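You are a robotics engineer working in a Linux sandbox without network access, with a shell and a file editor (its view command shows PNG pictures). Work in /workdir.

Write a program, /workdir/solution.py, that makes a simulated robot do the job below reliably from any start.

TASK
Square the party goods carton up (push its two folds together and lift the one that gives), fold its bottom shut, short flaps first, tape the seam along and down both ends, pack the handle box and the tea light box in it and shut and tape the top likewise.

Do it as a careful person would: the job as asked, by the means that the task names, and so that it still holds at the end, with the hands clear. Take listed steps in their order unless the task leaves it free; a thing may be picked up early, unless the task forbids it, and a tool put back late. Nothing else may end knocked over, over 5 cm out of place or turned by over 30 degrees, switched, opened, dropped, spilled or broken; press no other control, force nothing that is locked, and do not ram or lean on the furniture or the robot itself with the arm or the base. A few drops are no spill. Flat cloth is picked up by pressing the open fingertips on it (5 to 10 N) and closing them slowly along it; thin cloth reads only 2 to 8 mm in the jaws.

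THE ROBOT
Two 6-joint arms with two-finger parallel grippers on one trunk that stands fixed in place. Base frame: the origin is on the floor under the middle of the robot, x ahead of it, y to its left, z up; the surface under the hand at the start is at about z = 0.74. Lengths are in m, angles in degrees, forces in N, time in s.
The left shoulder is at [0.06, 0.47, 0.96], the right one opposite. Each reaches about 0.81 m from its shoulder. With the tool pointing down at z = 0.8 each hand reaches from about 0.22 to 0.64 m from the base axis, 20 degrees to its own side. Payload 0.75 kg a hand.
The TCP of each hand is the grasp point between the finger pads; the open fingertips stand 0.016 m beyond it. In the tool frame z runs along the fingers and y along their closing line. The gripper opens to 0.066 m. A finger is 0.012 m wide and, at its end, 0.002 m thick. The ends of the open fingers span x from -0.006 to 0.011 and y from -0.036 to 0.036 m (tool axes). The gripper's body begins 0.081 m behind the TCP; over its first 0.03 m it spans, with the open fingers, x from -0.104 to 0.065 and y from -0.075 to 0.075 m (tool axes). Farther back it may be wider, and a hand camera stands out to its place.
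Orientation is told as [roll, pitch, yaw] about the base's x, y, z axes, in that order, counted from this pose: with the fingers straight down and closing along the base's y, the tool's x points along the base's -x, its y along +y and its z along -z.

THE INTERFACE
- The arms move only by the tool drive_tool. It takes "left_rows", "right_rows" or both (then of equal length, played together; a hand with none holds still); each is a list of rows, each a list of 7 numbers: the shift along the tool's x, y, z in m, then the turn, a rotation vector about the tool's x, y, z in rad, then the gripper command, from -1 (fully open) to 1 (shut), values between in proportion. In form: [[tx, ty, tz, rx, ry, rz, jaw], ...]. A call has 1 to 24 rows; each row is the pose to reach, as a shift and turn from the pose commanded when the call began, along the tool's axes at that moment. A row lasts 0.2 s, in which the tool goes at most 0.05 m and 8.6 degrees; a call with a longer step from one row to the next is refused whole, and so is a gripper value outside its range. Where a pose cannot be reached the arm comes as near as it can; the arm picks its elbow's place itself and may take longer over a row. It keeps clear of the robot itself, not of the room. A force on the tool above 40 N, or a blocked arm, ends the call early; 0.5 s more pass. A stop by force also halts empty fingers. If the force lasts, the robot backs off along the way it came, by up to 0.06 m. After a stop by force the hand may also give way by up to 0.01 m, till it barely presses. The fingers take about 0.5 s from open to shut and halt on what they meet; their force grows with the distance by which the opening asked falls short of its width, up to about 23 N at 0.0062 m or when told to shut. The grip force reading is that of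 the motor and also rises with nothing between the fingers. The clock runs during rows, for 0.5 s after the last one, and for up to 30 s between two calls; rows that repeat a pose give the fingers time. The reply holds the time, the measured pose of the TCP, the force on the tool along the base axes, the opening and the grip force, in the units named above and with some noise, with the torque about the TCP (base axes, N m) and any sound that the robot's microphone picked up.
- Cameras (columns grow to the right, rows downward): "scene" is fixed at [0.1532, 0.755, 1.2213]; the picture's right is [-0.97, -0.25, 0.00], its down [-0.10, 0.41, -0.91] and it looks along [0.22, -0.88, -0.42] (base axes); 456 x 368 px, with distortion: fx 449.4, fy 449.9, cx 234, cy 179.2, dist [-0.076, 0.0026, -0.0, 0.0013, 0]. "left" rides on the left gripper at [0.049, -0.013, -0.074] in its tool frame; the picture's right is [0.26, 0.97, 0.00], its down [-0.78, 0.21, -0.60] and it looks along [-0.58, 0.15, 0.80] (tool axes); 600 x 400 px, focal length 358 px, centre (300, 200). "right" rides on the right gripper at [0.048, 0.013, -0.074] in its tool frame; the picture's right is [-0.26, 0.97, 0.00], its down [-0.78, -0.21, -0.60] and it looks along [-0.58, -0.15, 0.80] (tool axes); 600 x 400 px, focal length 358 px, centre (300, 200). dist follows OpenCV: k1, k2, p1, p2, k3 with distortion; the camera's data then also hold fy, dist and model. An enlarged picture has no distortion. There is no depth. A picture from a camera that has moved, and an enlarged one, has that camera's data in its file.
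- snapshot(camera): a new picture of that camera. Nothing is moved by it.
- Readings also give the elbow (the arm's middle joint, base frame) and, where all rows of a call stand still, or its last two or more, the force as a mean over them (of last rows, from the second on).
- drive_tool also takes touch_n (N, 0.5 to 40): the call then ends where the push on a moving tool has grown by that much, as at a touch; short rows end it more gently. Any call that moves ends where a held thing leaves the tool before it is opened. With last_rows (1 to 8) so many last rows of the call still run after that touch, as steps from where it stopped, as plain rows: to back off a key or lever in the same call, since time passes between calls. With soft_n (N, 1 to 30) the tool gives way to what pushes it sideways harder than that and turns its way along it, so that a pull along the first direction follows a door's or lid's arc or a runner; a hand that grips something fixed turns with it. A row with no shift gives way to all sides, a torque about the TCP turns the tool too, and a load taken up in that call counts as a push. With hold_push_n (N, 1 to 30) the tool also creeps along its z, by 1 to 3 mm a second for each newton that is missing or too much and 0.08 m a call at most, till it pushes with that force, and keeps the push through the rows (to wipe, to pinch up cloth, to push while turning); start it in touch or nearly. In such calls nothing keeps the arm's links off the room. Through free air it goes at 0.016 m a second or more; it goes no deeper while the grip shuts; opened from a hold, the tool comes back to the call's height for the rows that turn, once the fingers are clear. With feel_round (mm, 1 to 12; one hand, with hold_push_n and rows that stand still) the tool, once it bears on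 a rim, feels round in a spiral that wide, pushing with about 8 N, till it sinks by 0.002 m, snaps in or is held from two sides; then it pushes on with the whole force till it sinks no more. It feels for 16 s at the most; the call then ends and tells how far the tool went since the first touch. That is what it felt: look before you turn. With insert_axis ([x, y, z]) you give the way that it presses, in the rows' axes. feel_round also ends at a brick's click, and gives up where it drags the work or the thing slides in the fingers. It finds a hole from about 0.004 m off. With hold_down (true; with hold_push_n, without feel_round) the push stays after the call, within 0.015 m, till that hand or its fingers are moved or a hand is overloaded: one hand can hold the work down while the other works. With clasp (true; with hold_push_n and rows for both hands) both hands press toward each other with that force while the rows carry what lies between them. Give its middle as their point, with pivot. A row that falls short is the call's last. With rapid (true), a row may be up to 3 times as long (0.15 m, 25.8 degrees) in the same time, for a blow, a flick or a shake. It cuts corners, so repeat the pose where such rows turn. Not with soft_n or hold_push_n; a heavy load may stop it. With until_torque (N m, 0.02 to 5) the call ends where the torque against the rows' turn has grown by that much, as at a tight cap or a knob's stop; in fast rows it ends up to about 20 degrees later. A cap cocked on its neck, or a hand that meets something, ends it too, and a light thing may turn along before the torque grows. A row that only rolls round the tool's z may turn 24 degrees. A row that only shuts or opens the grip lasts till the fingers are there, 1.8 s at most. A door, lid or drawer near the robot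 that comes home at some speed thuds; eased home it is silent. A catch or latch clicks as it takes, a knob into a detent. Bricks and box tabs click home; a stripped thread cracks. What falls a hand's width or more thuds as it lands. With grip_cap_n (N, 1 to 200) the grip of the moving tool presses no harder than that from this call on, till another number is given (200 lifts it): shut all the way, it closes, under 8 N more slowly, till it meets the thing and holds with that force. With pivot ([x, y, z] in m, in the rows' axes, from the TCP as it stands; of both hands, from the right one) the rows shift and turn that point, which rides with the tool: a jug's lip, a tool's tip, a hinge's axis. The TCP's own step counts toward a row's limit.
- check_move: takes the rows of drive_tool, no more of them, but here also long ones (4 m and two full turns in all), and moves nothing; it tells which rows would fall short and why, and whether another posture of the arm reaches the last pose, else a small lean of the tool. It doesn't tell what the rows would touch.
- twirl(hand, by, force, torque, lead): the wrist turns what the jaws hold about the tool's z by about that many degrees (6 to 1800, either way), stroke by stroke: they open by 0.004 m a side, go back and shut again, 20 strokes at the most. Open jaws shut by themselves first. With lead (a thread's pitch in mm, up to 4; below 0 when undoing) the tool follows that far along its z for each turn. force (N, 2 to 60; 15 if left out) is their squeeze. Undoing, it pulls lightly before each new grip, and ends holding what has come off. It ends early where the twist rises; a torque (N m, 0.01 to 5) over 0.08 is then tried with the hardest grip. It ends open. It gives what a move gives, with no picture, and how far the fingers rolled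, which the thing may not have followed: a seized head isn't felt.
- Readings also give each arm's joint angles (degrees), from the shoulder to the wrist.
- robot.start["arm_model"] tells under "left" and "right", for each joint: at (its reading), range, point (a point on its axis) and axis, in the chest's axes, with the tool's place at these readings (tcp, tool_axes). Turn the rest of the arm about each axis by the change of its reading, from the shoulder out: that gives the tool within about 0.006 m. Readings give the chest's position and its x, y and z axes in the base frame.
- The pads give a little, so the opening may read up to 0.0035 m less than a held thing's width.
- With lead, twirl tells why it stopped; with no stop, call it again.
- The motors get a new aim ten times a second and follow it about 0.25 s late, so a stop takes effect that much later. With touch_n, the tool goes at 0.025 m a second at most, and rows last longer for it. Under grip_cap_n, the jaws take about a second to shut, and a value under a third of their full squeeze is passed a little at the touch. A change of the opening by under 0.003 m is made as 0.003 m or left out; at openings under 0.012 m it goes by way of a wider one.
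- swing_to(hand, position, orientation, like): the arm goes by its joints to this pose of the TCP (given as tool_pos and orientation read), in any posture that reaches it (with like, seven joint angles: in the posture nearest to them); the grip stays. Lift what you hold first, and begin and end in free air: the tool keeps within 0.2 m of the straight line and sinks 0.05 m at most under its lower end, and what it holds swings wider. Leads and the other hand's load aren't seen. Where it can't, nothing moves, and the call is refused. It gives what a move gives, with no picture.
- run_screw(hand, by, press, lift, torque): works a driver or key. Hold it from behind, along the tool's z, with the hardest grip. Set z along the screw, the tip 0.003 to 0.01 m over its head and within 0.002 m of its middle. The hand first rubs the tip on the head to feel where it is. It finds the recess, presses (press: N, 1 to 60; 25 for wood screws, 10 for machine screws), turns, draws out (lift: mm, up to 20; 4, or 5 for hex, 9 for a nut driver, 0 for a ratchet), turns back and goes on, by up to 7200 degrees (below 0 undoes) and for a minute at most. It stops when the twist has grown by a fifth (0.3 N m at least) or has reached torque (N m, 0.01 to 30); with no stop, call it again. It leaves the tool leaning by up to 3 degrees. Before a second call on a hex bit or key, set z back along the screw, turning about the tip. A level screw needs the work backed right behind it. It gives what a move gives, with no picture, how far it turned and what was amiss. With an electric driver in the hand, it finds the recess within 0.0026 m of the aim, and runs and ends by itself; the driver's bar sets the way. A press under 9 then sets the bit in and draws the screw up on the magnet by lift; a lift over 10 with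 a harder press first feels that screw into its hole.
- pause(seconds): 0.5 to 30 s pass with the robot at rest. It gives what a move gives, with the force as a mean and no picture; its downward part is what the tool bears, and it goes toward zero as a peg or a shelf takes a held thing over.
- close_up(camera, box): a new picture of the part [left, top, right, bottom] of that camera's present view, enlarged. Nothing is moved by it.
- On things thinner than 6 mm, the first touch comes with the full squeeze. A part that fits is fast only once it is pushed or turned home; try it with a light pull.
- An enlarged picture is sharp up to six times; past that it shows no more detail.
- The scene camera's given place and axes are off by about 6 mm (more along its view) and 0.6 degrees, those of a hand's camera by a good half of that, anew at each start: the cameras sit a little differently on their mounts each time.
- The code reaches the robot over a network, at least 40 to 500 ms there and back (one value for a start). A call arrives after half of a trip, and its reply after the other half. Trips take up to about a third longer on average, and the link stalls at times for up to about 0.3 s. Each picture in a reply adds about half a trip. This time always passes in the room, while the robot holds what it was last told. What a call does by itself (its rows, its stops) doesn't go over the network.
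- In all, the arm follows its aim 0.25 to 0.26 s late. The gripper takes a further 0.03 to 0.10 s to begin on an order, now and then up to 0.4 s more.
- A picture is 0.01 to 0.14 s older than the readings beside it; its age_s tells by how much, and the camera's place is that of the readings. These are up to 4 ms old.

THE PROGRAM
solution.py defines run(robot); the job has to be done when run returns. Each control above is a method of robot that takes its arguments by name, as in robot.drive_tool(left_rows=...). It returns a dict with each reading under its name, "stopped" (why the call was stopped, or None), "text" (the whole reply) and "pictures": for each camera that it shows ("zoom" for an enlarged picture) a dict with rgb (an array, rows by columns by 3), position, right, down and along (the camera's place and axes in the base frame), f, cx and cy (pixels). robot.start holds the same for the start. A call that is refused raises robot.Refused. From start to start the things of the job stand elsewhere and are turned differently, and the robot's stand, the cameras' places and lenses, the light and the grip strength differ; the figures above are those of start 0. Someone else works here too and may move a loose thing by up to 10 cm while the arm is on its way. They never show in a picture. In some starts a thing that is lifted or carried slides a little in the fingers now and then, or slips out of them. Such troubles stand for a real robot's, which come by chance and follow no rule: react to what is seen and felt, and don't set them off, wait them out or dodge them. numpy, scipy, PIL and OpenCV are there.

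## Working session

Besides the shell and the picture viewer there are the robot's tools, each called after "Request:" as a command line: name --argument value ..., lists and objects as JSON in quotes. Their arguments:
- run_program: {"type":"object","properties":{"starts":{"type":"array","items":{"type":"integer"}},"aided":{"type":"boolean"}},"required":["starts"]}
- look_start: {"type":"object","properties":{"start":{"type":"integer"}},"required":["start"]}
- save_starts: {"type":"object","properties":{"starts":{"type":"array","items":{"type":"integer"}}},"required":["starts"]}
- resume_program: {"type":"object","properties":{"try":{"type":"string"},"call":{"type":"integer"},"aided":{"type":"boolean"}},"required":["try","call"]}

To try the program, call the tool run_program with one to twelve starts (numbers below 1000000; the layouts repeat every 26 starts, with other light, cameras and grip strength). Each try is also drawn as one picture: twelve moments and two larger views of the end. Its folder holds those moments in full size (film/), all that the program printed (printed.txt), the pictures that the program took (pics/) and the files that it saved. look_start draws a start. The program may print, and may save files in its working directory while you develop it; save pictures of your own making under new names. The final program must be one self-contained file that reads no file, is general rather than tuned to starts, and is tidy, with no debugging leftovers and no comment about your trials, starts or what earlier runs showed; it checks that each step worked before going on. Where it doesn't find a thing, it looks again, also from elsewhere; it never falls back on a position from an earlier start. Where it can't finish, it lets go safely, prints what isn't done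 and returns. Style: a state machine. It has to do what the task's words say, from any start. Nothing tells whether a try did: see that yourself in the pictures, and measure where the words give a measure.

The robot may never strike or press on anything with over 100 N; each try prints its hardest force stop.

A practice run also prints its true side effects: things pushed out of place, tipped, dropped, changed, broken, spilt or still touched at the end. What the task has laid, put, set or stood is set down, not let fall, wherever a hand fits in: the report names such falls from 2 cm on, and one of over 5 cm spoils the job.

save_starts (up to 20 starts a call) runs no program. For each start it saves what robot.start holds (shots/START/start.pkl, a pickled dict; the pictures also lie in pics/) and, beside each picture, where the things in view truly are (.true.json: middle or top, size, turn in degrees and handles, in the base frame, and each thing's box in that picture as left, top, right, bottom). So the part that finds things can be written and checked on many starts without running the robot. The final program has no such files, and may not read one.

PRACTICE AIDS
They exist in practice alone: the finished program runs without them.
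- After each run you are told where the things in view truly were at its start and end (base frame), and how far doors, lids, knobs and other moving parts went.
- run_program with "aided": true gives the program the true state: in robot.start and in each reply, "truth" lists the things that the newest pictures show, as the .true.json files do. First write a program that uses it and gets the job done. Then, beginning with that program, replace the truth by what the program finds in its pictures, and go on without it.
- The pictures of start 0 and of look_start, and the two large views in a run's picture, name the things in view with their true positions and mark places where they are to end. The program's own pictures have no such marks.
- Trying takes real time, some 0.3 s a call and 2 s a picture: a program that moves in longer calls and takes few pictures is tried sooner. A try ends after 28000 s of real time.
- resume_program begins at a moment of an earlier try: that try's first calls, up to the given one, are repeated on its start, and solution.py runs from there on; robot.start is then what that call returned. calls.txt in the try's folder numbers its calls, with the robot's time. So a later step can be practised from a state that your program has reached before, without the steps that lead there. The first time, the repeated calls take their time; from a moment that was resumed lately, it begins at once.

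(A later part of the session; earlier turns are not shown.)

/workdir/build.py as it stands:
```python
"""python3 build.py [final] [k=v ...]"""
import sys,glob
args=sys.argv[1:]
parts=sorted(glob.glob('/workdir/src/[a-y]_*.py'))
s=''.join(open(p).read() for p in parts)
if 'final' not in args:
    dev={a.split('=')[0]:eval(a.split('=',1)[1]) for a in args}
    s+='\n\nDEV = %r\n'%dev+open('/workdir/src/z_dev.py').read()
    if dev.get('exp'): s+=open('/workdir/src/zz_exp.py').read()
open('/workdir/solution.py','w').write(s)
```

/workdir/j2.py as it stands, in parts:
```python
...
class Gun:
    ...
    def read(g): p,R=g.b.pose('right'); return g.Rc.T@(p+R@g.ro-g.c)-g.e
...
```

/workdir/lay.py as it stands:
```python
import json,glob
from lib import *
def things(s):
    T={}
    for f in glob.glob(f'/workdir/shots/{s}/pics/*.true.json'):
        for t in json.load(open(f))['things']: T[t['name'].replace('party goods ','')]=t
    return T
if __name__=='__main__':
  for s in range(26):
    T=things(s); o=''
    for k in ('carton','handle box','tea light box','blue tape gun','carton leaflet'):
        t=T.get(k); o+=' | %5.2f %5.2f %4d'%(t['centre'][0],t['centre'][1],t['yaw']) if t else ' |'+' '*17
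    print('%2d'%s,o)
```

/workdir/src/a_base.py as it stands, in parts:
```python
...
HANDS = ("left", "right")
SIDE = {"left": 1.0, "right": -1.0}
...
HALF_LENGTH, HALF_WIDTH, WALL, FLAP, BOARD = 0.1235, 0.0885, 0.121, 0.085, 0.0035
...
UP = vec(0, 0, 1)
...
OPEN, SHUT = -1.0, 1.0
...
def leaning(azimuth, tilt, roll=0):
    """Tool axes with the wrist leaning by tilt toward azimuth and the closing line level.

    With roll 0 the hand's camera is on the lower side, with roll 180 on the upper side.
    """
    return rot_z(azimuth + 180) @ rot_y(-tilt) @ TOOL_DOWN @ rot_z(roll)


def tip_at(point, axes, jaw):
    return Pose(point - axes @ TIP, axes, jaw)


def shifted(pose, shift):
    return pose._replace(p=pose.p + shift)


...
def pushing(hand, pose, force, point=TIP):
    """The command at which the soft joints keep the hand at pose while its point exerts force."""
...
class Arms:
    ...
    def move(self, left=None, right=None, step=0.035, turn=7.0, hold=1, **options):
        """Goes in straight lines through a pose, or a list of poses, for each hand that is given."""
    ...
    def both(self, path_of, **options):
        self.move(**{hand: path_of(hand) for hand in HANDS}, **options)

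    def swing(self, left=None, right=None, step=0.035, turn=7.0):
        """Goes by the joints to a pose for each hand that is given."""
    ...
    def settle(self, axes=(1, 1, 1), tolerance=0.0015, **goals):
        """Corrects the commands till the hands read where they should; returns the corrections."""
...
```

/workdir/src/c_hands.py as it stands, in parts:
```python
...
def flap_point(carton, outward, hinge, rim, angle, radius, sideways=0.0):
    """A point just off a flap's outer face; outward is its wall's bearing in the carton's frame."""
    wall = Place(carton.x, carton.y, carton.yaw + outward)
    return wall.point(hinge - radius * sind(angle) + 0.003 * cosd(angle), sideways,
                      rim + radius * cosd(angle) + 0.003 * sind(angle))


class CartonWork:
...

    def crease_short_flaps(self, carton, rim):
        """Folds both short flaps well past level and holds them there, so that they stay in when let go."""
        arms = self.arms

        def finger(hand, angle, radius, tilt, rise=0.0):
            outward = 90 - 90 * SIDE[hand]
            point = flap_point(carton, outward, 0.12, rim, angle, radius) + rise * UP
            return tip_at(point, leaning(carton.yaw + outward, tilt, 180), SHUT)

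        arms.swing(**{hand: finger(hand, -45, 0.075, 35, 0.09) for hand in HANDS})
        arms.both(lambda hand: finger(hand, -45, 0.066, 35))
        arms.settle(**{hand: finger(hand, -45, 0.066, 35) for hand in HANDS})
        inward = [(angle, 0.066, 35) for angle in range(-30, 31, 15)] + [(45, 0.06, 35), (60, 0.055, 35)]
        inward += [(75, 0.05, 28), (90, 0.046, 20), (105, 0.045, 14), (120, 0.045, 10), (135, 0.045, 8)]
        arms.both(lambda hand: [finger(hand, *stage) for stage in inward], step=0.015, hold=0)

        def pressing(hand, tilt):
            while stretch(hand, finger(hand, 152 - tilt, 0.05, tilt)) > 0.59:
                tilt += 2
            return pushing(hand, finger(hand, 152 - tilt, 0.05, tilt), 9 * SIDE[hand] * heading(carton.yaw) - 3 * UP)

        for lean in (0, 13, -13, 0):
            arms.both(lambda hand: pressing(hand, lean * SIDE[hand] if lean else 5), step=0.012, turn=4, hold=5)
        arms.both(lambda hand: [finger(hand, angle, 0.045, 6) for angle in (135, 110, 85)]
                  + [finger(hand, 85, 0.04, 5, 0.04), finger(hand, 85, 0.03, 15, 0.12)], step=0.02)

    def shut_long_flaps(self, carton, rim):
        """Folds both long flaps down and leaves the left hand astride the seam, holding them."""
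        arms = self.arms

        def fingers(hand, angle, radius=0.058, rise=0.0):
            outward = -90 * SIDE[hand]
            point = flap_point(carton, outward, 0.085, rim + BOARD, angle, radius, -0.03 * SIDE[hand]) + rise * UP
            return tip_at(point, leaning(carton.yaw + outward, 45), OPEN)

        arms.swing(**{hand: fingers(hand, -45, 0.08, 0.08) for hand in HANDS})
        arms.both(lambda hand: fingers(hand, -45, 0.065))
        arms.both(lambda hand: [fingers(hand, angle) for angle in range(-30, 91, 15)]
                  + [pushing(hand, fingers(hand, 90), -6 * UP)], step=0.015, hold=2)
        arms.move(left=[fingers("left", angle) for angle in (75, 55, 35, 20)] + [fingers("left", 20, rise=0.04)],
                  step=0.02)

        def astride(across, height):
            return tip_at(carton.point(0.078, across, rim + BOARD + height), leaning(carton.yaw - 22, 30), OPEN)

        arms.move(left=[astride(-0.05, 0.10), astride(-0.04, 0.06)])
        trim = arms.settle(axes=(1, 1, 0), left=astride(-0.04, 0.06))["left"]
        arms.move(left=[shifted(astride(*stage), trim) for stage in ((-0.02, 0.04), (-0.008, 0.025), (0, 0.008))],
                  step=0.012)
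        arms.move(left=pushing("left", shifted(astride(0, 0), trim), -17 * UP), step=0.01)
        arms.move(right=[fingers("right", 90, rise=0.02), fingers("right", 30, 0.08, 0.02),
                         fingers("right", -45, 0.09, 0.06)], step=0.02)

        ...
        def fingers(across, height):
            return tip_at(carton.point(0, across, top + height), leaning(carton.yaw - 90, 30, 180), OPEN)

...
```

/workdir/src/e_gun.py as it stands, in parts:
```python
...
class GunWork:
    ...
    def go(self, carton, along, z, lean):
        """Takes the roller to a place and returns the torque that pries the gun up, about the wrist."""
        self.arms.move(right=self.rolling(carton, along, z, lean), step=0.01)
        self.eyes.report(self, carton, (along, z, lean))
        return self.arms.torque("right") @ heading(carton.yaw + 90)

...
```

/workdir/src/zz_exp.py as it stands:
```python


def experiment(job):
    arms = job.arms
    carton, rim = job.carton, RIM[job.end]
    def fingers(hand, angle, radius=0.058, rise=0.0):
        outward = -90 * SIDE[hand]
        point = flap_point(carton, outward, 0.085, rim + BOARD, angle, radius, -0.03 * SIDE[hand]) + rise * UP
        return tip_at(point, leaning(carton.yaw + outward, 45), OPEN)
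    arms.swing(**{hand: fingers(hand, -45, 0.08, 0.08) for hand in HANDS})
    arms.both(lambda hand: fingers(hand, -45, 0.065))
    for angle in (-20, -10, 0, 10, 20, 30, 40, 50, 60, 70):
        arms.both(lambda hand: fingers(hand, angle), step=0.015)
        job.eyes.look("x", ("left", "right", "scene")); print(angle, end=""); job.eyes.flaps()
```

```bash
cd /workdir && python3 - <<'E'
p='src/c_hands.py'
s=open(p).read()
old=s[s.index("    def crease_short_flaps"):s.index("        def pressing(hand, tilt):")]
new='''    def fold_in_turn(self, finger, holding):
        """Folds two opposite flaps, the left one first, each along finger's poses and on through holding's.

        A fresh crease resists and then gives at once, so the other hand braces the carton meanwhile.
        """
        arms = self.arms
        stages = [(-8, 0.07, 80), (10, 0.07, 72), (25, 0.068, 58), (40, 0.064, 45)]
        arms.swing(**{hand: shifted(finger(hand, -50, 0.085, 55), 0.09 * UP) for hand in HANDS})
        arms.both(lambda hand: finger(hand, -35, 0.075, 78))
        arms.settle(tolerance=0.003, **{hand: finger(hand, -35, 0.075, 78) for hand in HANDS})
        arms.move(left=finger("left", *stages[0]), right=[finger("right", -25, 0.045, 80), finger("right", 6, 0.04, 80)],
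                  step=0.015, hold=0)
        arms.move(left=[finger("left", *stage) for stage in stages[1:]] + holding("left"), step=0.015)
        arms.move(right=[finger("right", -16, 0.045, 80), finger("right", -12, 0.07, 80)]
                  + [finger("right", *stage) for stage in stages] + holding("right"), step=0.015)

    def crease_short_flaps(self, carton, rim):
        """Presses both short flaps in against their walls, so that they stay below the rim when let go."""
        arms = self.arms

        def finger(hand, angle, radius, tilt):
            outward = 90 - 90 * SIDE[hand]
            point = flap_point(carton, outward, 0.12, rim, angle, radius)
            return tip_at(point, leaning(carton.yaw + outward, tilt, 180), SHUT)

        self.fold_in_turn(finger, lambda hand: [finger(hand, 58, 0.055, 34), finger(hand, 80, 0.044, 25)])
        inward = [(92, 0.045, 19), (105, 0.045, 14), (120, 0.045, 10), (135, 0.045, 8)]
        arms.both(lambda hand: [finger(hand, *stage) for stage in inward], step=0.015, hold=0)

'''
s=s.replace(old,new)
s=s.replace('''[finger(hand, 85, 0.04, 5, 0.04), finger(hand, 85, 0.03, 15, 0.12)], step=0.02)''','''[shifted(finger(hand, 85, 0.04, 5), 0.04 * UP), shifted(finger(hand, 85, 0.03, 15), 0.12 * UP)],
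                  step=0.02)''')
old=s[s.index("        def fingers(hand, angle, radius=0.058"):s.index("        def astride(")]
new='''        def fingers(hand, angle, radius=0.058, tilt=45, rise=0.0):
            outward = -90 * SIDE[hand]
            point = flap_point(carton, outward, 0.085, rim + BOARD, angle, radius, -0.03 * SIDE[hand]) + rise * UP
            return tip_at(point, leaning(carton.yaw + outward, tilt), OPEN)

        self.fold_in_turn(fingers, lambda hand: [fingers(hand, angle) for angle in (55, 70, 85)]
                          + [pushing(hand, fingers(hand, 90), -15 * UP)])
        arms.move(left=[fingers("left", angle) for angle in (75, 55, 35, 20)] + [fingers("left", 20, rise=0.04)],
                  step=0.02)

'''
s=s.replace(old,new)
s=s.replace('''fingers("right", 30, 0.08, 0.02),
                         fingers("right", -45, 0.09, 0.06)]''','''fingers("right", 30, 0.08, rise=0.02),
                         fingers("right", -45, 0.09, rise=0.06)]''')
open(p,'w').write(s)
E
python3 build.py && python3 dry2.py 7 17 2>&1 | tail -5; rm -f tape.txt; python3 build.py "resume=('080_start17',137)" "spy='scene'" "until='take_gun'"
```

```text
7 t=698 == [283] finish t=689
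17 t=725 == [296] finish t=716
```

Request:
resume_program --try "080_start17" --call 137 --aided true

```text
start 17: the program ran to its end; ended at 234 s after 30 calls; force stops 1, the hardest at 40 N; side effects: parcel back bottom is still touched; parcel right bottom is still touched; picture: runs/084_start17/film.png
truly, at the start (base frame, m): party goods carton middle [0.404, -0.048, 0.742], turned -80.0 degrees; handle box middle [0.32, 0.164, 0.759], turned 39.0 degrees; party goods carton inside top [0.35, -0.057, 0.828], turned -80.0 degrees; tea light box middle [0.522, 0.239, 0.758], turned -4.0 degrees; party goods carton back bottom flap middle [0.33, -0.233, 0.752], turned to 0.0 degrees (shut 90.0, open 0.0); party goods carton front bottom flap middle [0.302, -0.065, 0.742], turned to 0.0 degrees (shut 90.0, open 0.0); party goods carton left bottom flap middle [0.3, -0.03, 0.749], turned to 0.0 degrees (shut 90.0, open 0.0); party goods carton back wall middle [0.433, -0.216, 0.752], turned to 178.0 degrees (shut 90.0, open 0.0); party goods carton left wall middle [0.398, -0.014, 0.749], turned to 2.0 degrees (shut 90.0, open 0.0); party goods carton back top flap middle [0.535, -0.198, 0.752], turned to 0.0 degrees (shut 90.0, open 0.0); party goods carton front top flap middle [0.507, -0.031, 0.742], turned to 0.0 degrees (shut 90.0, open 0.0); party goods carton left top flap middle [0.497, 0.003, 0.749], turned to 0.0 degrees (shut 90.0, open 0.0); blue tape gun middle [0.404, -0.501, 0.769], turned 10.0 degrees
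truly, at the end (base frame, m): party goods carton middle [0.287, -0.018, 0.887], turned -50.0 degrees; handle box middle [0.55, 0.322, 0.759], turned 0.0 degrees; tea light box middle [0.366, 0.321, 0.758], turned 0.0 degrees; party goods carton right bottom flap middle [0.448, -0.132, 0.987], turned to -0.4 degrees (shut 90.0, open 0.0); party goods carton right wall middle [0.448, -0.133, 0.887], turned to 34.0 degrees (shut 90.0, open 0.0); party goods carton left bottom flap middle [0.294, 0.053, 0.987], turned to 1.2 degrees (shut 90.0, open 0.0); party goods carton back wall middle [0.454, -0.061, 0.886], turned to 146.0 degrees (shut 90.0, open 0.0); party goods carton back bottom flap middle [0.457, -0.059, 0.99], turned to -3.4 degrees (shut 90.0, open 0.0); party goods carton left wall middle [0.294, 0.054, 0.887], turned to 34.0 degrees (shut 90.0, open 0.0); party goods carton front bottom flap middle [0.288, -0.017, 0.991], turned to 0.4 degrees (shut 90.0, open 0.0); party goods carton right top flap middle [0.447, -0.134, 0.787], turned to -1.4 degrees (shut 90.0, open 0.0); party goods carton back top flap middle [0.452, -0.063, 0.783], turned to 3.1 degrees (shut 90.0, open 0.0); party goods carton left top flap middle [0.293, 0.053, 0.787], turned to -0.1 degrees (shut 90.0, open 0.0); party goods carton front top flap middle [0.286, -0.019, 0.783], turned to -1.4 degrees (shut 90.0, open 0.0); blue tape gun middle [0.404, -0.501, 0.769], turned 10.0 degrees; carton leaflet middle [0.764, -0.135, 0.873], turned -90.0 degrees
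truly, parts that move: party goods carton back bottom flap turns from 90 (shut) to 0 (open) degrees: 0 at the start, -13 to 0.3 on the way, -3.4 at the end; party goods carton front bottom flap turns from 90 (shut) to 0 (open) degrees: 0 at the start, -1.4 to 0.8 on the way, 0.4 at the end; party goods carton left bottom flap turns from 90 (shut) to 0 (open) degrees: 0 at the start, 0 to 2.8 on the way, 1.2 at the end; party goods carton back wall turns from 90 (shut) to 0 (open) degrees: 178 at the start, 84.6 to 178 on the way, 146 at the end; party goods carton left wall turns from 90 (shut) to 0 (open) degrees: 2 at the start, 2 to 95.4 on the way, 34 at the end; party goods carton back top flap turns from 90 (shut) to 0 (open) degrees: 0 at the start, -1.3 to 3.1 on the way, 3.1 at the end; party goods carton front top flap turns from 90 (shut) to 0 (open) degrees: 0 at the start, -2.8 to 1.5 on the way, -1.4 at the end; party goods carton left top flap turns from 90 (shut) to 0 (open) degrees: 0 at the start, -0.1 to 0 on the way, -0.1 at the end
== [138] fold_short_flaps t=194
    C [0.284, -0.04, 0.886] -94.0 90 bbf=0 btf=0 bw=104 fbf=1 ftf=0 lbf=0 ltf=0 lw=95 rbf=0 rtf=-0 rw=95
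TROUBLE stopped in row 8 (left hand): the force on the tool passed its limit at 40 N (the readings are from after the stop) [('fold_short_flaps', 965), ('crease_short_flaps', 555), ('both', 291), ('move', 275), ('_traced', 1160)]
left [0.3967 0.0628 0.9627] [52.7, 39.4, 0.0, 49.3, -5.9, 93.7, 138.5] [2.5, -4.2, 7.0]
right [ 0.3712 -0.1398  0.942 ] [44.0, 15.2, 0.0, 93.4, 7.0, 62.0, 135.3] [-5.5, -6.0, 0.1]
```

```bash
cd /workdir/runs/084_start17 && tail -n +3 trace.txt | grep -v "watch\|steer" | cut -c1-190
```

```text
[146] fold_in_turn:527 l (357 146 1114) d(-1 1 5) F(1 0 3) w0 r (339 -240 1114) d(-3 -1 4) F(-0 0 3) w0  C [371 -38 886] -94.0 90 lw [95.4, 0.1, 0.2, -0.1]
[148] fold_in_turn:527 l (382 141 1093) d(-1 1 5) F(2 0 4) w0 r (356 -234 1092) d(-2 -1 3) F(-0 -0 3) w0  C [371 -38 886] -94.0 90 lw [95.4, 0.1, 0.2, -0.1]
[150] fold_in_turn:528 l (383 118 1010) d(1 -1 4) F(1 -1 2) w0 r (357 -210 1008) d(-2 1 3) F(0 1 2) w0  C [371 -38 886] -94.0 90 lw [95.4, 0.1, 0.2, -0.1]
[152] fold_in_turn:529 l (381 119 1006) d(0 -1 5) F(2 -1 2) w0 r (358 -211 1004) d(-3 1 1) F(-4 1 2) w0  C [371 -38 886] -94.0 90 lw [95.4, 0.1, 0.2, -0.1]
[154] fold_in_turn:530 l (376 87 1016) d(-4 1 1) F(-6 3 1) w0 r (359 -166 988) d(-3 -1 2) F(-5 -2 1) w0  C [371 -36 886] -94.0 90 lw [93.4, 0.1, 0.5, -0.1]
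[156] fold_in_turn:532 l (381 36 960) d(5 5 3) F(-4 6 1) w0  C [333 -50 886] -74.0 90 lw [50.6, 2.8, 3.0, -0.1]
[158] fold_in_turn:533 r (366 -126 958) d(0 -3 1) F(-6 -6 -2) w0  C [364 -40 886] -55.0 90 lw [35.6, 1.5, 2.1, -0.1]
[160] crease_short_flaps:547 l (382 38 933) d(5 -2 17) F(-6 8 10) w0 r (368 -131 927) d(3 1 11) F(-3 -4 7) w0  C [367 -40 886] -50.0 90 lw [31.2, 2.4, 3.1, -0.1]
[162] crease_short_flaps:555 l (391 47 932) d(-1 -12 33) F(-9 10 18) w0 r (373 -135 925) d(0 14 26) F(-7 -4 20) w0  C [370 -38 886] -50.0 90 lw [31.2, 1.5, 0.9, -0.1]
[164] crease_short_flaps:555 l (394 42 927) d(2 -13 24) F(8 -11 16) w0 r (374 -146 931) d(2 17 38) F(-8 -5 30) w0  C [367 -40 886] -50.0 90 lw [31.6, 1.5, 15.2, -0.1]
[166] crease_short_flaps:555 l (397 61 947) d(5 -11 54) F(2 -4 7) w0 r (372 -134 927) d(-1 10 23) F(-6 -6 0) w0 stopped in row 8 (left hand): the force on the tool passed its limit at 40 N (
```

```bash
cd /workdir && python3 - <<'E'
p='src/c_hands.py'
s=open(p).read()
s=s.replace("return tip_at(point, leaning(carton.yaw + outward, tilt, 180), SHUT)","return tip_at(point, leaning(carton.yaw + outward, tilt, 180), OPEN if angle < 50 else SHUT)")
s=s.replace("[pushing(hand, fingers(hand, 90), -15 * UP)]","[pushing(hand, fingers(hand, 90), -18 * UP)]")
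open(p,'w').write(s)
E
python3 build.py "resume=('080_start17',137)" "spy='scene'" "until='take_gun'"
```

```text
(no output)
```

Request:
resume_program --try "080_start17" --call 137 --aided true

```text
start 17: the program ran to its end; ended at 227 s after 26 calls; force stops 1, the hardest at 47 N; side effects: parcel left bottom is still touched; parcel right bottom is still touched; picture: runs/085_start17/film.png
truly, at the start (base frame, m): party goods carton middle [0.404, -0.048, 0.742], turned -80.0 degrees; handle box middle [0.32, 0.164, 0.759], turned 39.0 degrees; party goods carton inside top [0.35, -0.057, 0.828], turned -80.0 degrees; tea light box middle [0.522, 0.239, 0.758], turned -4.0 degrees; party goods carton back bottom flap middle [0.33, -0.233, 0.752], turned to 0.0 degrees (shut 90.0, open 0.0); party goods carton front bottom flap middle [0.302, -0.065, 0.742], turned to 0.0 degrees (shut 90.0, open 0.0); party goods carton left bottom flap middle [0.3, -0.03, 0.749], turned to 0.0 degrees (shut 90.0, open 0.0); party goods carton back wall middle [0.433, -0.216, 0.752], turned to 178.0 degrees (shut 90.0, open 0.0); party goods carton left wall middle [0.398, -0.014, 0.749], turned to 2.0 degrees (shut 90.0, open 0.0); party goods carton back top flap middle [0.535, -0.198, 0.752], turned to 0.0 degrees (shut 90.0, open 0.0); party goods carton front top flap middle [0.507, -0.031, 0.742], turned to 0.0 degrees (shut 90.0, open 0.0); party goods carton left top flap middle [0.497, 0.003, 0.749], turned to 0.0 degrees (shut 90.0, open 0.0); blue tape gun middle [0.404, -0.501, 0.769], turned 10.0 degrees
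truly, at the end (base frame, m): party goods carton middle [0.286, -0.037, 0.886], turned -83.0 degrees; handle box middle [0.55, 0.322, 0.759], turned 0.0 degrees; party goods carton inside top [0.372, -0.027, 0.941], turned -83.0 degrees; tea light box middle [0.366, 0.321, 0.758], turned 0.0 degrees; party goods carton right bottom flap middle [0.384, -0.109, 0.954], turned to 76.1 degrees (shut 90.0, open 0.0); party goods carton left bottom flap middle [0.361, 0.048, 0.945], turned to 87.7 degrees (shut 90.0, open 0.0); party goods carton right wall middle [0.388, -0.151, 0.886], turned to 87.7 degrees (shut 90.0, open 0.0); party goods carton left wall middle [0.358, 0.091, 0.886], turned to 87.7 degrees (shut 90.0, open 0.0); party goods carton back bottom flap middle [0.46, -0.022, 0.99], turned to -0.4 degrees (shut 90.0, open 0.0); party goods carton front bottom flap middle [0.285, -0.038, 0.99], turned to -1.4 degrees (shut 90.0, open 0.0); party goods carton back wall middle [0.459, -0.022, 0.886], turned to 92.3 degrees (shut 90.0, open 0.0); party goods carton right top flap middle [0.388, -0.151, 0.787], turned to -0.2 degrees (shut 90.0, open 0.0); party goods carton left top flap middle [0.358, 0.091, 0.787], turned to -0.1 degrees (shut 90.0, open 0.0); party goods carton back top flap middle [0.458, -0.022, 0.783], turned to 2.2 degrees (shut 90.0, open 0.0); party goods carton front top flap middle [0.287, -0.037, 0.783], turned to 0.2 degrees (shut 90.0, open 0.0); carton leaflet middle [0.764, -0.135, 0.873], turned -90.0 degrees
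truly, parts that move: party goods carton back bottom flap turns from 90 (shut) to 0 (open) degrees: 0 at the start, -6.2 to 0.3 on the way, -0.4 at the end; party goods carton front bottom flap turns from 90 (shut) to 0 (open) degrees: 0 at the start, -8.8 to 0.8 on the way, -1.4 at the end; party goods carton left bottom flap turns from 90 (shut) to 0 (open) degrees: 0 at the start, 0 to 87.8 on the way, 87.7 at the end; party goods carton back wall turns from 90 (shut) to 0 (open) degrees: 178 at the start, 84.6 to 178 on the way, 92.3 at the end; party goods carton left wall turns from 90 (shut) to 0 (open) degrees: 2 at the start, 2 to 95.4 on the way, 87.7 at the end; party goods carton back top flap turns from 90 (shut) to 0 (open) degrees: 0 at the start, -1.3 to 2.2 on the way, 2.2 at the end; party goods carton front top flap turns from 90 (shut) to 0 (open) degrees: 0 at the start, 0 to 2.7 on the way, 0.2 at the end; party goods carton left top flap turns from 90 (shut) to 0 (open) degrees: 0 at the start, -0.1 to 0 on the way, -0.1 at the end
== [138] fold_short_flaps t=194
    C [0.284, -0.04, 0.886] -94.0 90 bbf=0 btf=0 bw=104 fbf=1 ftf=0 lbf=0 ltf=0 lw=95 rbf=0 rtf=-0 rw=95
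TROUBLE stopped in row 4 (right hand): the force on the tool passed its limit at 47 N (the readings are from after the stop) [('fold_short_flaps', 965), ('crease_short_flaps', 555), ('both', 291), ('move', 275), ('_traced', 1160)]
left [0.3903 0.045  0.9607] [50.5, 31.2, 0.0, 64.3, 4.6, 75.0, 136.8] [-0.7, 1.0, 1.5]
right [ 0.3654 -0.129   0.9689] [45.6, 14.0, 0.0, 90.0, 6.3, 65.8, 138.9] [1.1, -0.2, 4.4]
```

```bash
cd /workdir/runs/085_start17 && tail -n +6 trace.txt | grep -v "watch\|steer" | cut -c1-190
```

```text
[152] fold_in_turn:529 l (382 119 1005) d(1 -1 4) F(2 -1 2) w66 r (358 -211 1005) d(-3 1 2) F(-4 2 2) w66  C [371 -38 886] -94.0 90 lw [95.4, 0.1, 0.2, -0.1]
[154] fold_in_turn:530 l (376 88 1017) d(-3 1 2) F(-6 3 2) w66 r (359 -166 989) d(-3 -1 3) F(-5 -2 1) w66  C [371 -35 886] -94.0 90 lw [93.1, 0.1, 0.4, -0.1]
[156] fold_in_turn:532 l (379 31 967) d(3 0 11) F(-3 4 5) w33  C [367 -37 886] -90.0 90 lw [87.2, 63.8, 2.5, -0.1]
[158] fold_in_turn:533 r (364 -117 972) d(-1 6 15) F(-5 -4 10) w0  C [371 -31 886] -83.0 90 lw [83.8, 64.3, 57.6, -0.1]
[160] crease_short_flaps:547 l (390 37 946) d(13 -2 30) F(1 3 17) w0 r (363 -118 954) d(-2 14 38) F(-8 -8 35) w0  C [370 -30 886] -83.0 90 lw [87.7, 86.3, 77.1, -0.1]
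[162] crease_short_flaps:555 l (391 39 945) d(-1 -20 47) F(-1 1 2) w0 r (367 -123 954) d(-6 26 54) F(1 -0 4) w0 stopped in row 4 (right hand): the force on the tool passed its limit at 47 N 
```

```bash
cd /workdir && ls && wc -l src/*.py && cat src/a_base.py
```

```text
__pycache__
build.py
dev.py
dry.py
dry2.py
j2.py
job.py
lay.py
lib.py
mont.py
pics
runs
shots
solution.py
src
start0
view
  323 src/a_base.py
  277 src/c_hands.py
  106 src/d_boxes.py
  158 src/e_gun.py
  160 src/f_job.py
  187 src/z_dev.py
   14 src/zz_exp.py
 1225 total
"""Erects the party goods carton, tapes its bottom, packs the two boxes and tapes its top.

The job is a state machine (see Job): each state looks, acts, checks its result and names the
next state. Lengths are in m, angles in degrees, forces in N, all in the robot's base frame.
"""
import itertools
import math
from collections import namedtuple

import cv2
import numpy as np
from scipy.spatial.transform import Rotation

TABLE = 0.74
HANDS = ("left", "right")
SIDE = {"left": 1.0, "right": -1.0}

# The carton: outer half sizes, wall height, flap length, and the flat blank about its front wall.
HALF_LENGTH, HALF_WIDTH, WALL, FLAP, BOARD = 0.1235, 0.0885, 0.121, 0.085, 0.0035
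FOLDS = {"left": 0.12, "right": -0.29}
RIM_INVERTED = TABLE + FLAP + WALL
RIM_UPRIGHT = TABLE + 2 * BOARD + WALL
BOX_SIZES = {"handle box": (0.15, 0.055, 0.038), "tea light box": (0.125, 0.045, 0.036)}


class Trouble(Exception):
    """A step did not work out."""


class Dropped(Trouble):
    """What the hand held has left it."""


# ---------------------------------------------------------------------------- geometry

def vec(*values):
    return np.array(values, float)


UP = vec(0, 0, 1)


def sind(angle):
    return math.sin(math.radians(angle))


def cosd(angle):
    return math.cos(math.radians(angle))


def wrap(angle, period=360):
    return (angle + period / 2) % period - period / 2


def unit(v):
    return np.asarray(v, float) / np.linalg.norm(v)


def heading(azimuth):
    return vec(cosd(azimuth), sind(azimuth), 0)


def azimuth_of(v):
    return math.degrees(math.atan2(v[1], v[0]))


def rot_x(angle):
    c, s = cosd(angle), sind(angle)
    return np.array([[1, 0, 0], [0, c, -s], [0, s, c]])


def rot_y(angle):
    c, s = cosd(angle), sind(angle)
    return np.array([[c, 0, s], [0, 1, 0], [-s, 0, c]])


def rot_z(angle):
    c, s = cosd(angle), sind(angle)
    return np.array([[c, -s, 0], [s, c, 0], [0, 0, 1]])


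def rotvec(matrix):
    return Rotation.from_matrix(matrix).as_rotvec()


def turned(vector):
    return Rotation.from_rotvec(vector).as_matrix()


class Place(namedtuple("Place", "x y yaw")):
    """Where a thing stands on the table."""

    def point(self, along=0.0, across=0.0, z=0.0):
        return vec(self.x, self.y, 0) + rot_z(self.yaw) @ vec(along, across, z)

    def local(self, point):
        return (point - self.point()) @ rot_z(self.yaw)

    def distance(self, other):
        return math.hypot(self.x - other.x, self.y - other.y)

    def toward(self, other, share):
        return Place(*(a + (b - a) * share for a, b in zip(self, other)))

    def corners(self, length, width):
        return np.array([self.point(a * length / 2, b * width / 2)
                         for a, b in ((1, 1), (-1, 1), (-1, -1), (1, -1))])


# ---------------------------------------------------------------------------- the arms

Pose = namedtuple("Pose", "p R jaw")
OPEN, SHUT = -1.0, 1.0
TIP = vec(0.003, 0, 0.016)
TOOL_DOWN = np.diag([-1.0, 1.0, -1.0])
SHOULDER = {"left": vec(0.06, 0.47, 0.96), "right": vec(0.06, -0.47, 0.96)}
UPPER_ARM, FOREARM, HAND = math.hypot(0.3, 0.06), 0.3, 0.1997
ELBOW_OFFSET = math.degrees(math.atan2(0.06, 0.3))
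WRIST_TO_TOOL = np.array([[0, 0, 1.0], [0, 1, 0], [-1, 0, 0]])
JOINT_LOW, JOINT_HIGH = vec(-175, -104, 2, -175, -105, -175), vec(175, 70, 178, 175, 126, 175)
STIFFNESS = vec(85, 240, 350, 140, 600, 20)


def jaw_for(width):
    return float(np.clip(1 - 2 * width / 0.066, OPEN, SHUT))


def leaning(azimuth, tilt, roll=0):
    """Tool axes with the wrist leaning by tilt toward azimuth and the closing line level.

    With roll 0 the hand's camera is on the lower side, with roll 180 on the upper side.
    """
    return rot_z(azimuth + 180) @ rot_y(-tilt) @ TOOL_DOWN @ rot_z(roll)


def tip_at(point, axes, jaw):
    return Pose(point - axes @ TIP, axes, jaw)


def shifted(pose, shift):
    return pose._replace(p=pose.p + shift)


RESTING = {hand: Pose(vec(0.30, 0.30 * SIDE[hand], 1.20), leaning(100 * SIDE[hand], 18), OPEN) for hand in HANDS}


def forward(hand, q):
    """The tool's place and axes at the joint angles q."""
    side = -SIDE[hand]
    base = rot_z(side * q[0])
    forearm = base @ rot_y(q[1] + q[2] - 90)
    wrist = SHOULDER[hand] + base @ rot_y(q[1] + ELBOW_OFFSET) @ UP * UPPER_ARM + forearm[:, 0] * FOREARM
    axes = forearm @ rot_x(side * q[3]) @ rot_y(q[4]) @ rot_x(side * q[5]) @ WRIST_TO_TOOL
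    return wrist + axes[:, 2] * HAND, axes


def stretch(hand, pose):
    """How far the wrist is from the shoulder."""
    return np.linalg.norm(pose.p - pose.R[:, 2] * HAND - SHOULDER[hand])


def posture(hand, pose, margin=0.0):
    """The joint angles for a pose, with the wrist bent forward, or None where it is out of reach."""
    side, reach = -SIDE[hand], stretch(hand, pose)
    if not 0.1 < reach < UPPER_ARM + FOREARM - 1e-4:
        return None
    wrist = pose.p - pose.R[:, 2] * HAND - SHOULDER[hand]
    at_shoulder = math.acos((UPPER_ARM ** 2 + reach ** 2 - FOREARM ** 2) / (2 * UPPER_ARM * reach))
    at_elbow = math.acos((UPPER_ARM ** 2 + FOREARM ** 2 - reach ** 2) / (2 * UPPER_ARM * FOREARM))
    swing = azimuth_of(wrist)
    lift = math.degrees(math.atan2(math.hypot(*wrist[:2]), wrist[2]) - at_shoulder) - ELBOW_OFFSET
    bend = 180 - math.degrees(at_elbow) + ELBOW_OFFSET
    m = (rot_z(swing) @ rot_y(lift + bend - 90)).T @ pose.R @ WRIST_TO_TOOL.T
    q = vec(side * swing, lift, bend, side * math.degrees(math.atan2(m[1, 0], -m[2, 0])),
            math.degrees(math.acos(np.clip(m[0, 0], -1, 1))), side * math.degrees(math.atan2(m[0, 1], m[0, 2])))
    return q if min((q - JOINT_LOW).min(), (JOINT_HIGH - q).min()) >= margin else None


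def within_reach(hand, *poses):
    """Whether the arm takes all these poses with something to spare."""
    postures = [posture(hand, pose, 4) for pose in poses]
    return (all(q is not None and q[4] > 12 for q in postures)
            and all(stretch(hand, pose) < 0.596 for pose in poses)
            and all(np.abs(a - b).max() < 120 for a, b in zip(postures, postures[1:])))


def viewpoint(hand, target, azimuth=None, distance=0.56):
    """A pose from which the hand's camera sees target between the open fingers."""
    sight = unit(vec(-0.47, 0.12 * SIDE[hand], 0.88))
    camera = vec(0.049, -0.013 * SIDE[hand], -0.074)
    for tilt in range(15, 50, 5):
        axes = leaning(100 * SIDE[hand] if azimuth is None else azimuth, tilt)
        pose = Pose(target - axes @ (distance * sight + camera), axes, OPEN)
        if within_reach(hand, pose) and pose.p[2] > 1.02:
            return pose
    return RESTING[hand]


def pushing(hand, pose, force, point=TIP):
    """The command at which the soft joints keep the hand at pose while its point exerts force."""
    q = posture(hand, pose, -10)
    if q is None:
        raise Trouble(f"the {hand} hand cannot reach where it has to push")

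    def place(angles):
        p, axes = forward(hand, angles)
        return p + axes @ point

    jacobian = np.array([place(q + 0.01 * e) - place(q) for e in np.eye(6)]) / math.radians(0.01)
    return Pose(*forward(hand, q + np.degrees(jacobian @ force / STIFFNESS)), pose.jaw)


class Arms:
    """Drives the hands through poses in the base frame and keeps the latest readings."""

    def __init__(self, robot):
        self.robot = robot
        self.readings = robot.start
        self.heard = ""
        self.command = {hand: self.pose(hand, OPEN) for hand in HANDS}

    def call(self, tool, **arguments):
        try:
            reply = getattr(self.robot, tool)(**arguments)
        except self.robot.Refused as refusal:
            raise Trouble(f"the robot refused: {refusal}") from refusal
        if "left_tool_pos" in reply:
            self.readings = reply
        self.heard += " ".join(line for line in reply["text"].splitlines() if line.startswith("heard"))
        return reply

    def listen(self):
        """The sounds since the last time of asking."""
        heard, self.heard = self.heard, ""
        return heard

    def pose(self, hand, jaw=None):
        turn = Rotation.from_euler("xyz", self.readings[hand + "_orientation"], degrees=True)
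        return Pose(vec(*self.readings[hand + "_tool_pos"]), turn.as_matrix() @ TOOL_DOWN, jaw)

    def tip(self, hand):
        pose = self.pose(hand)
        return pose.p + pose.R @ TIP

    def width(self, hand):
        return self.readings[hand + "_width"]

    def force(self, hand):
        return vec(*self.readings[hand + "_wrist_force"])

    def torque(self, hand):
        return vec(*self.readings[hand + "_ft_torque"])

    def move(self, left=None, right=None, step=0.035, turn=7.0, hold=1, **options):
        """Goes in straight lines through a pose, or a list of poses, for each hand that is given."""
        paths = {hand: path if isinstance(path, list) else [path]
                 for hand, path in zip(HANDS, (left, right)) if path is not None}
        rows = {hand: [self.command[hand]] for hand in paths}
        for index in range(max(len(path) for path in paths.values())):
            legs = {}
            for hand, path in paths.items():
                start, goal = rows[hand][-1], path[min(index, len(path) - 1)]
                legs[hand] = start, goal, rotvec(start.R.T @ goal.R)
            count = max(max(np.linalg.norm(goal.p - start.p) / step, math.degrees(np.linalg.norm(arc)) / turn)
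                        for start, goal, arc in legs.values())
            count = max(1, math.ceil(count - 1e-6))
            for hand, (start, goal, arc) in legs.items():
                rows[hand] += [Pose(start.p + (goal.p - start.p) * share, start.R @ turned(arc * share), goal.jaw)
                               for share in np.arange(1, count + 1) / count]
        rows = {hand: poses[1:] + poses[-1:] * hold for hand, poses in rows.items()}
        for hand, poses in rows.items():
            if posture(hand, poses[-1]) is None:
                raise Trouble(f"the {hand} hand cannot reach {poses[-1].p.round(3)}")
        for first in range(0, len(next(iter(rows.values()))), 24):
            self.drive({hand: poses[first:first + 24] for hand, poses in rows.items()}, options)

    def drive(self, rows, options):
        arguments = dict(options)
        for hand, poses in rows.items():
            p, axes, _ = self.command[hand]
            arguments[hand + "_rows"] = [
                [float(v) for v in (*((pose.p - p) @ axes), *rotvec(axes.T @ pose.R), pose.jaw)] for pose in poses]
        reply = self.call("drive_tool", **arguments)
        stop = reply["stopped"] or next((line for line in reply["text"].splitlines() if "out of reach" in line), None)
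        for hand, poses in rows.items():
            self.command[hand] = self.pose(hand, poses[-1].jaw) if stop else poses[-1]
        if stop:
            raise (Dropped if "left the tool" in stop else Trouble)(stop.split(";")[0])

    def both(self, path_of, **options):
        self.move(**{hand: path_of(hand) for hand in HANDS}, **options)

    def swing(self, left=None, right=None, step=0.035, turn=7.0):
        """Goes by the joints to a pose for each hand that is given."""
        goals = {hand: goal for hand, goal in zip(HANDS, (left, right)) if goal is not None}
        ends = {}
        for hand, goal in goals.items():
            start, end = posture(hand, self.command[hand], -10), posture(hand, goal)
            if start is None:
                start = np.delete(self.readings[hand + "_joint angles"], 2)
            if end is None:
                raise Trouble(f"the {hand} hand cannot reach {goal.p.round(3)}")
            ends[hand] = start, end
        for count in itertools.count(2):
            paths = {hand: [Pose(*forward(hand, start + (end - start) * share), goals[hand].jaw)
                            for share in np.linspace(0, 1, count + 1)] for hand, (start, end) in ends.items()}
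            if all(np.linalg.norm(b.p - a.p) < step and math.degrees(np.linalg.norm(rotvec(a.R.T @ b.R))) < turn
                   for path in paths.values() for a, b in zip(path, path[1:])):
                break
        self.move(**{hand: path[1:] for hand, path in paths.items()}, step=step, turn=turn)

    def settle(self, axes=(1, 1, 1), tolerance=0.0015, **goals):
        """Corrects the commands till the hands read where they should; returns the corrections."""
        for _ in range(4):
            errors = {hand: (goal.p - self.pose(hand).p) * axes for hand, goal in goals.items()}
            if all(np.abs(error).max() < tolerance for error in errors.values()):
                break
            self.move(**{hand: shifted(self.command[hand], np.clip(error, -0.012, 0.012))
                         for hand, error in errors.items()})
        return {hand: self.command[hand].p - goal.p for hand, goal in goals.items()}

    def grip(self, hand, jaw, hold=3, **options):
        self.move(**{hand: self.command[hand]._replace(jaw=jaw)}, hold=hold, **options)
```

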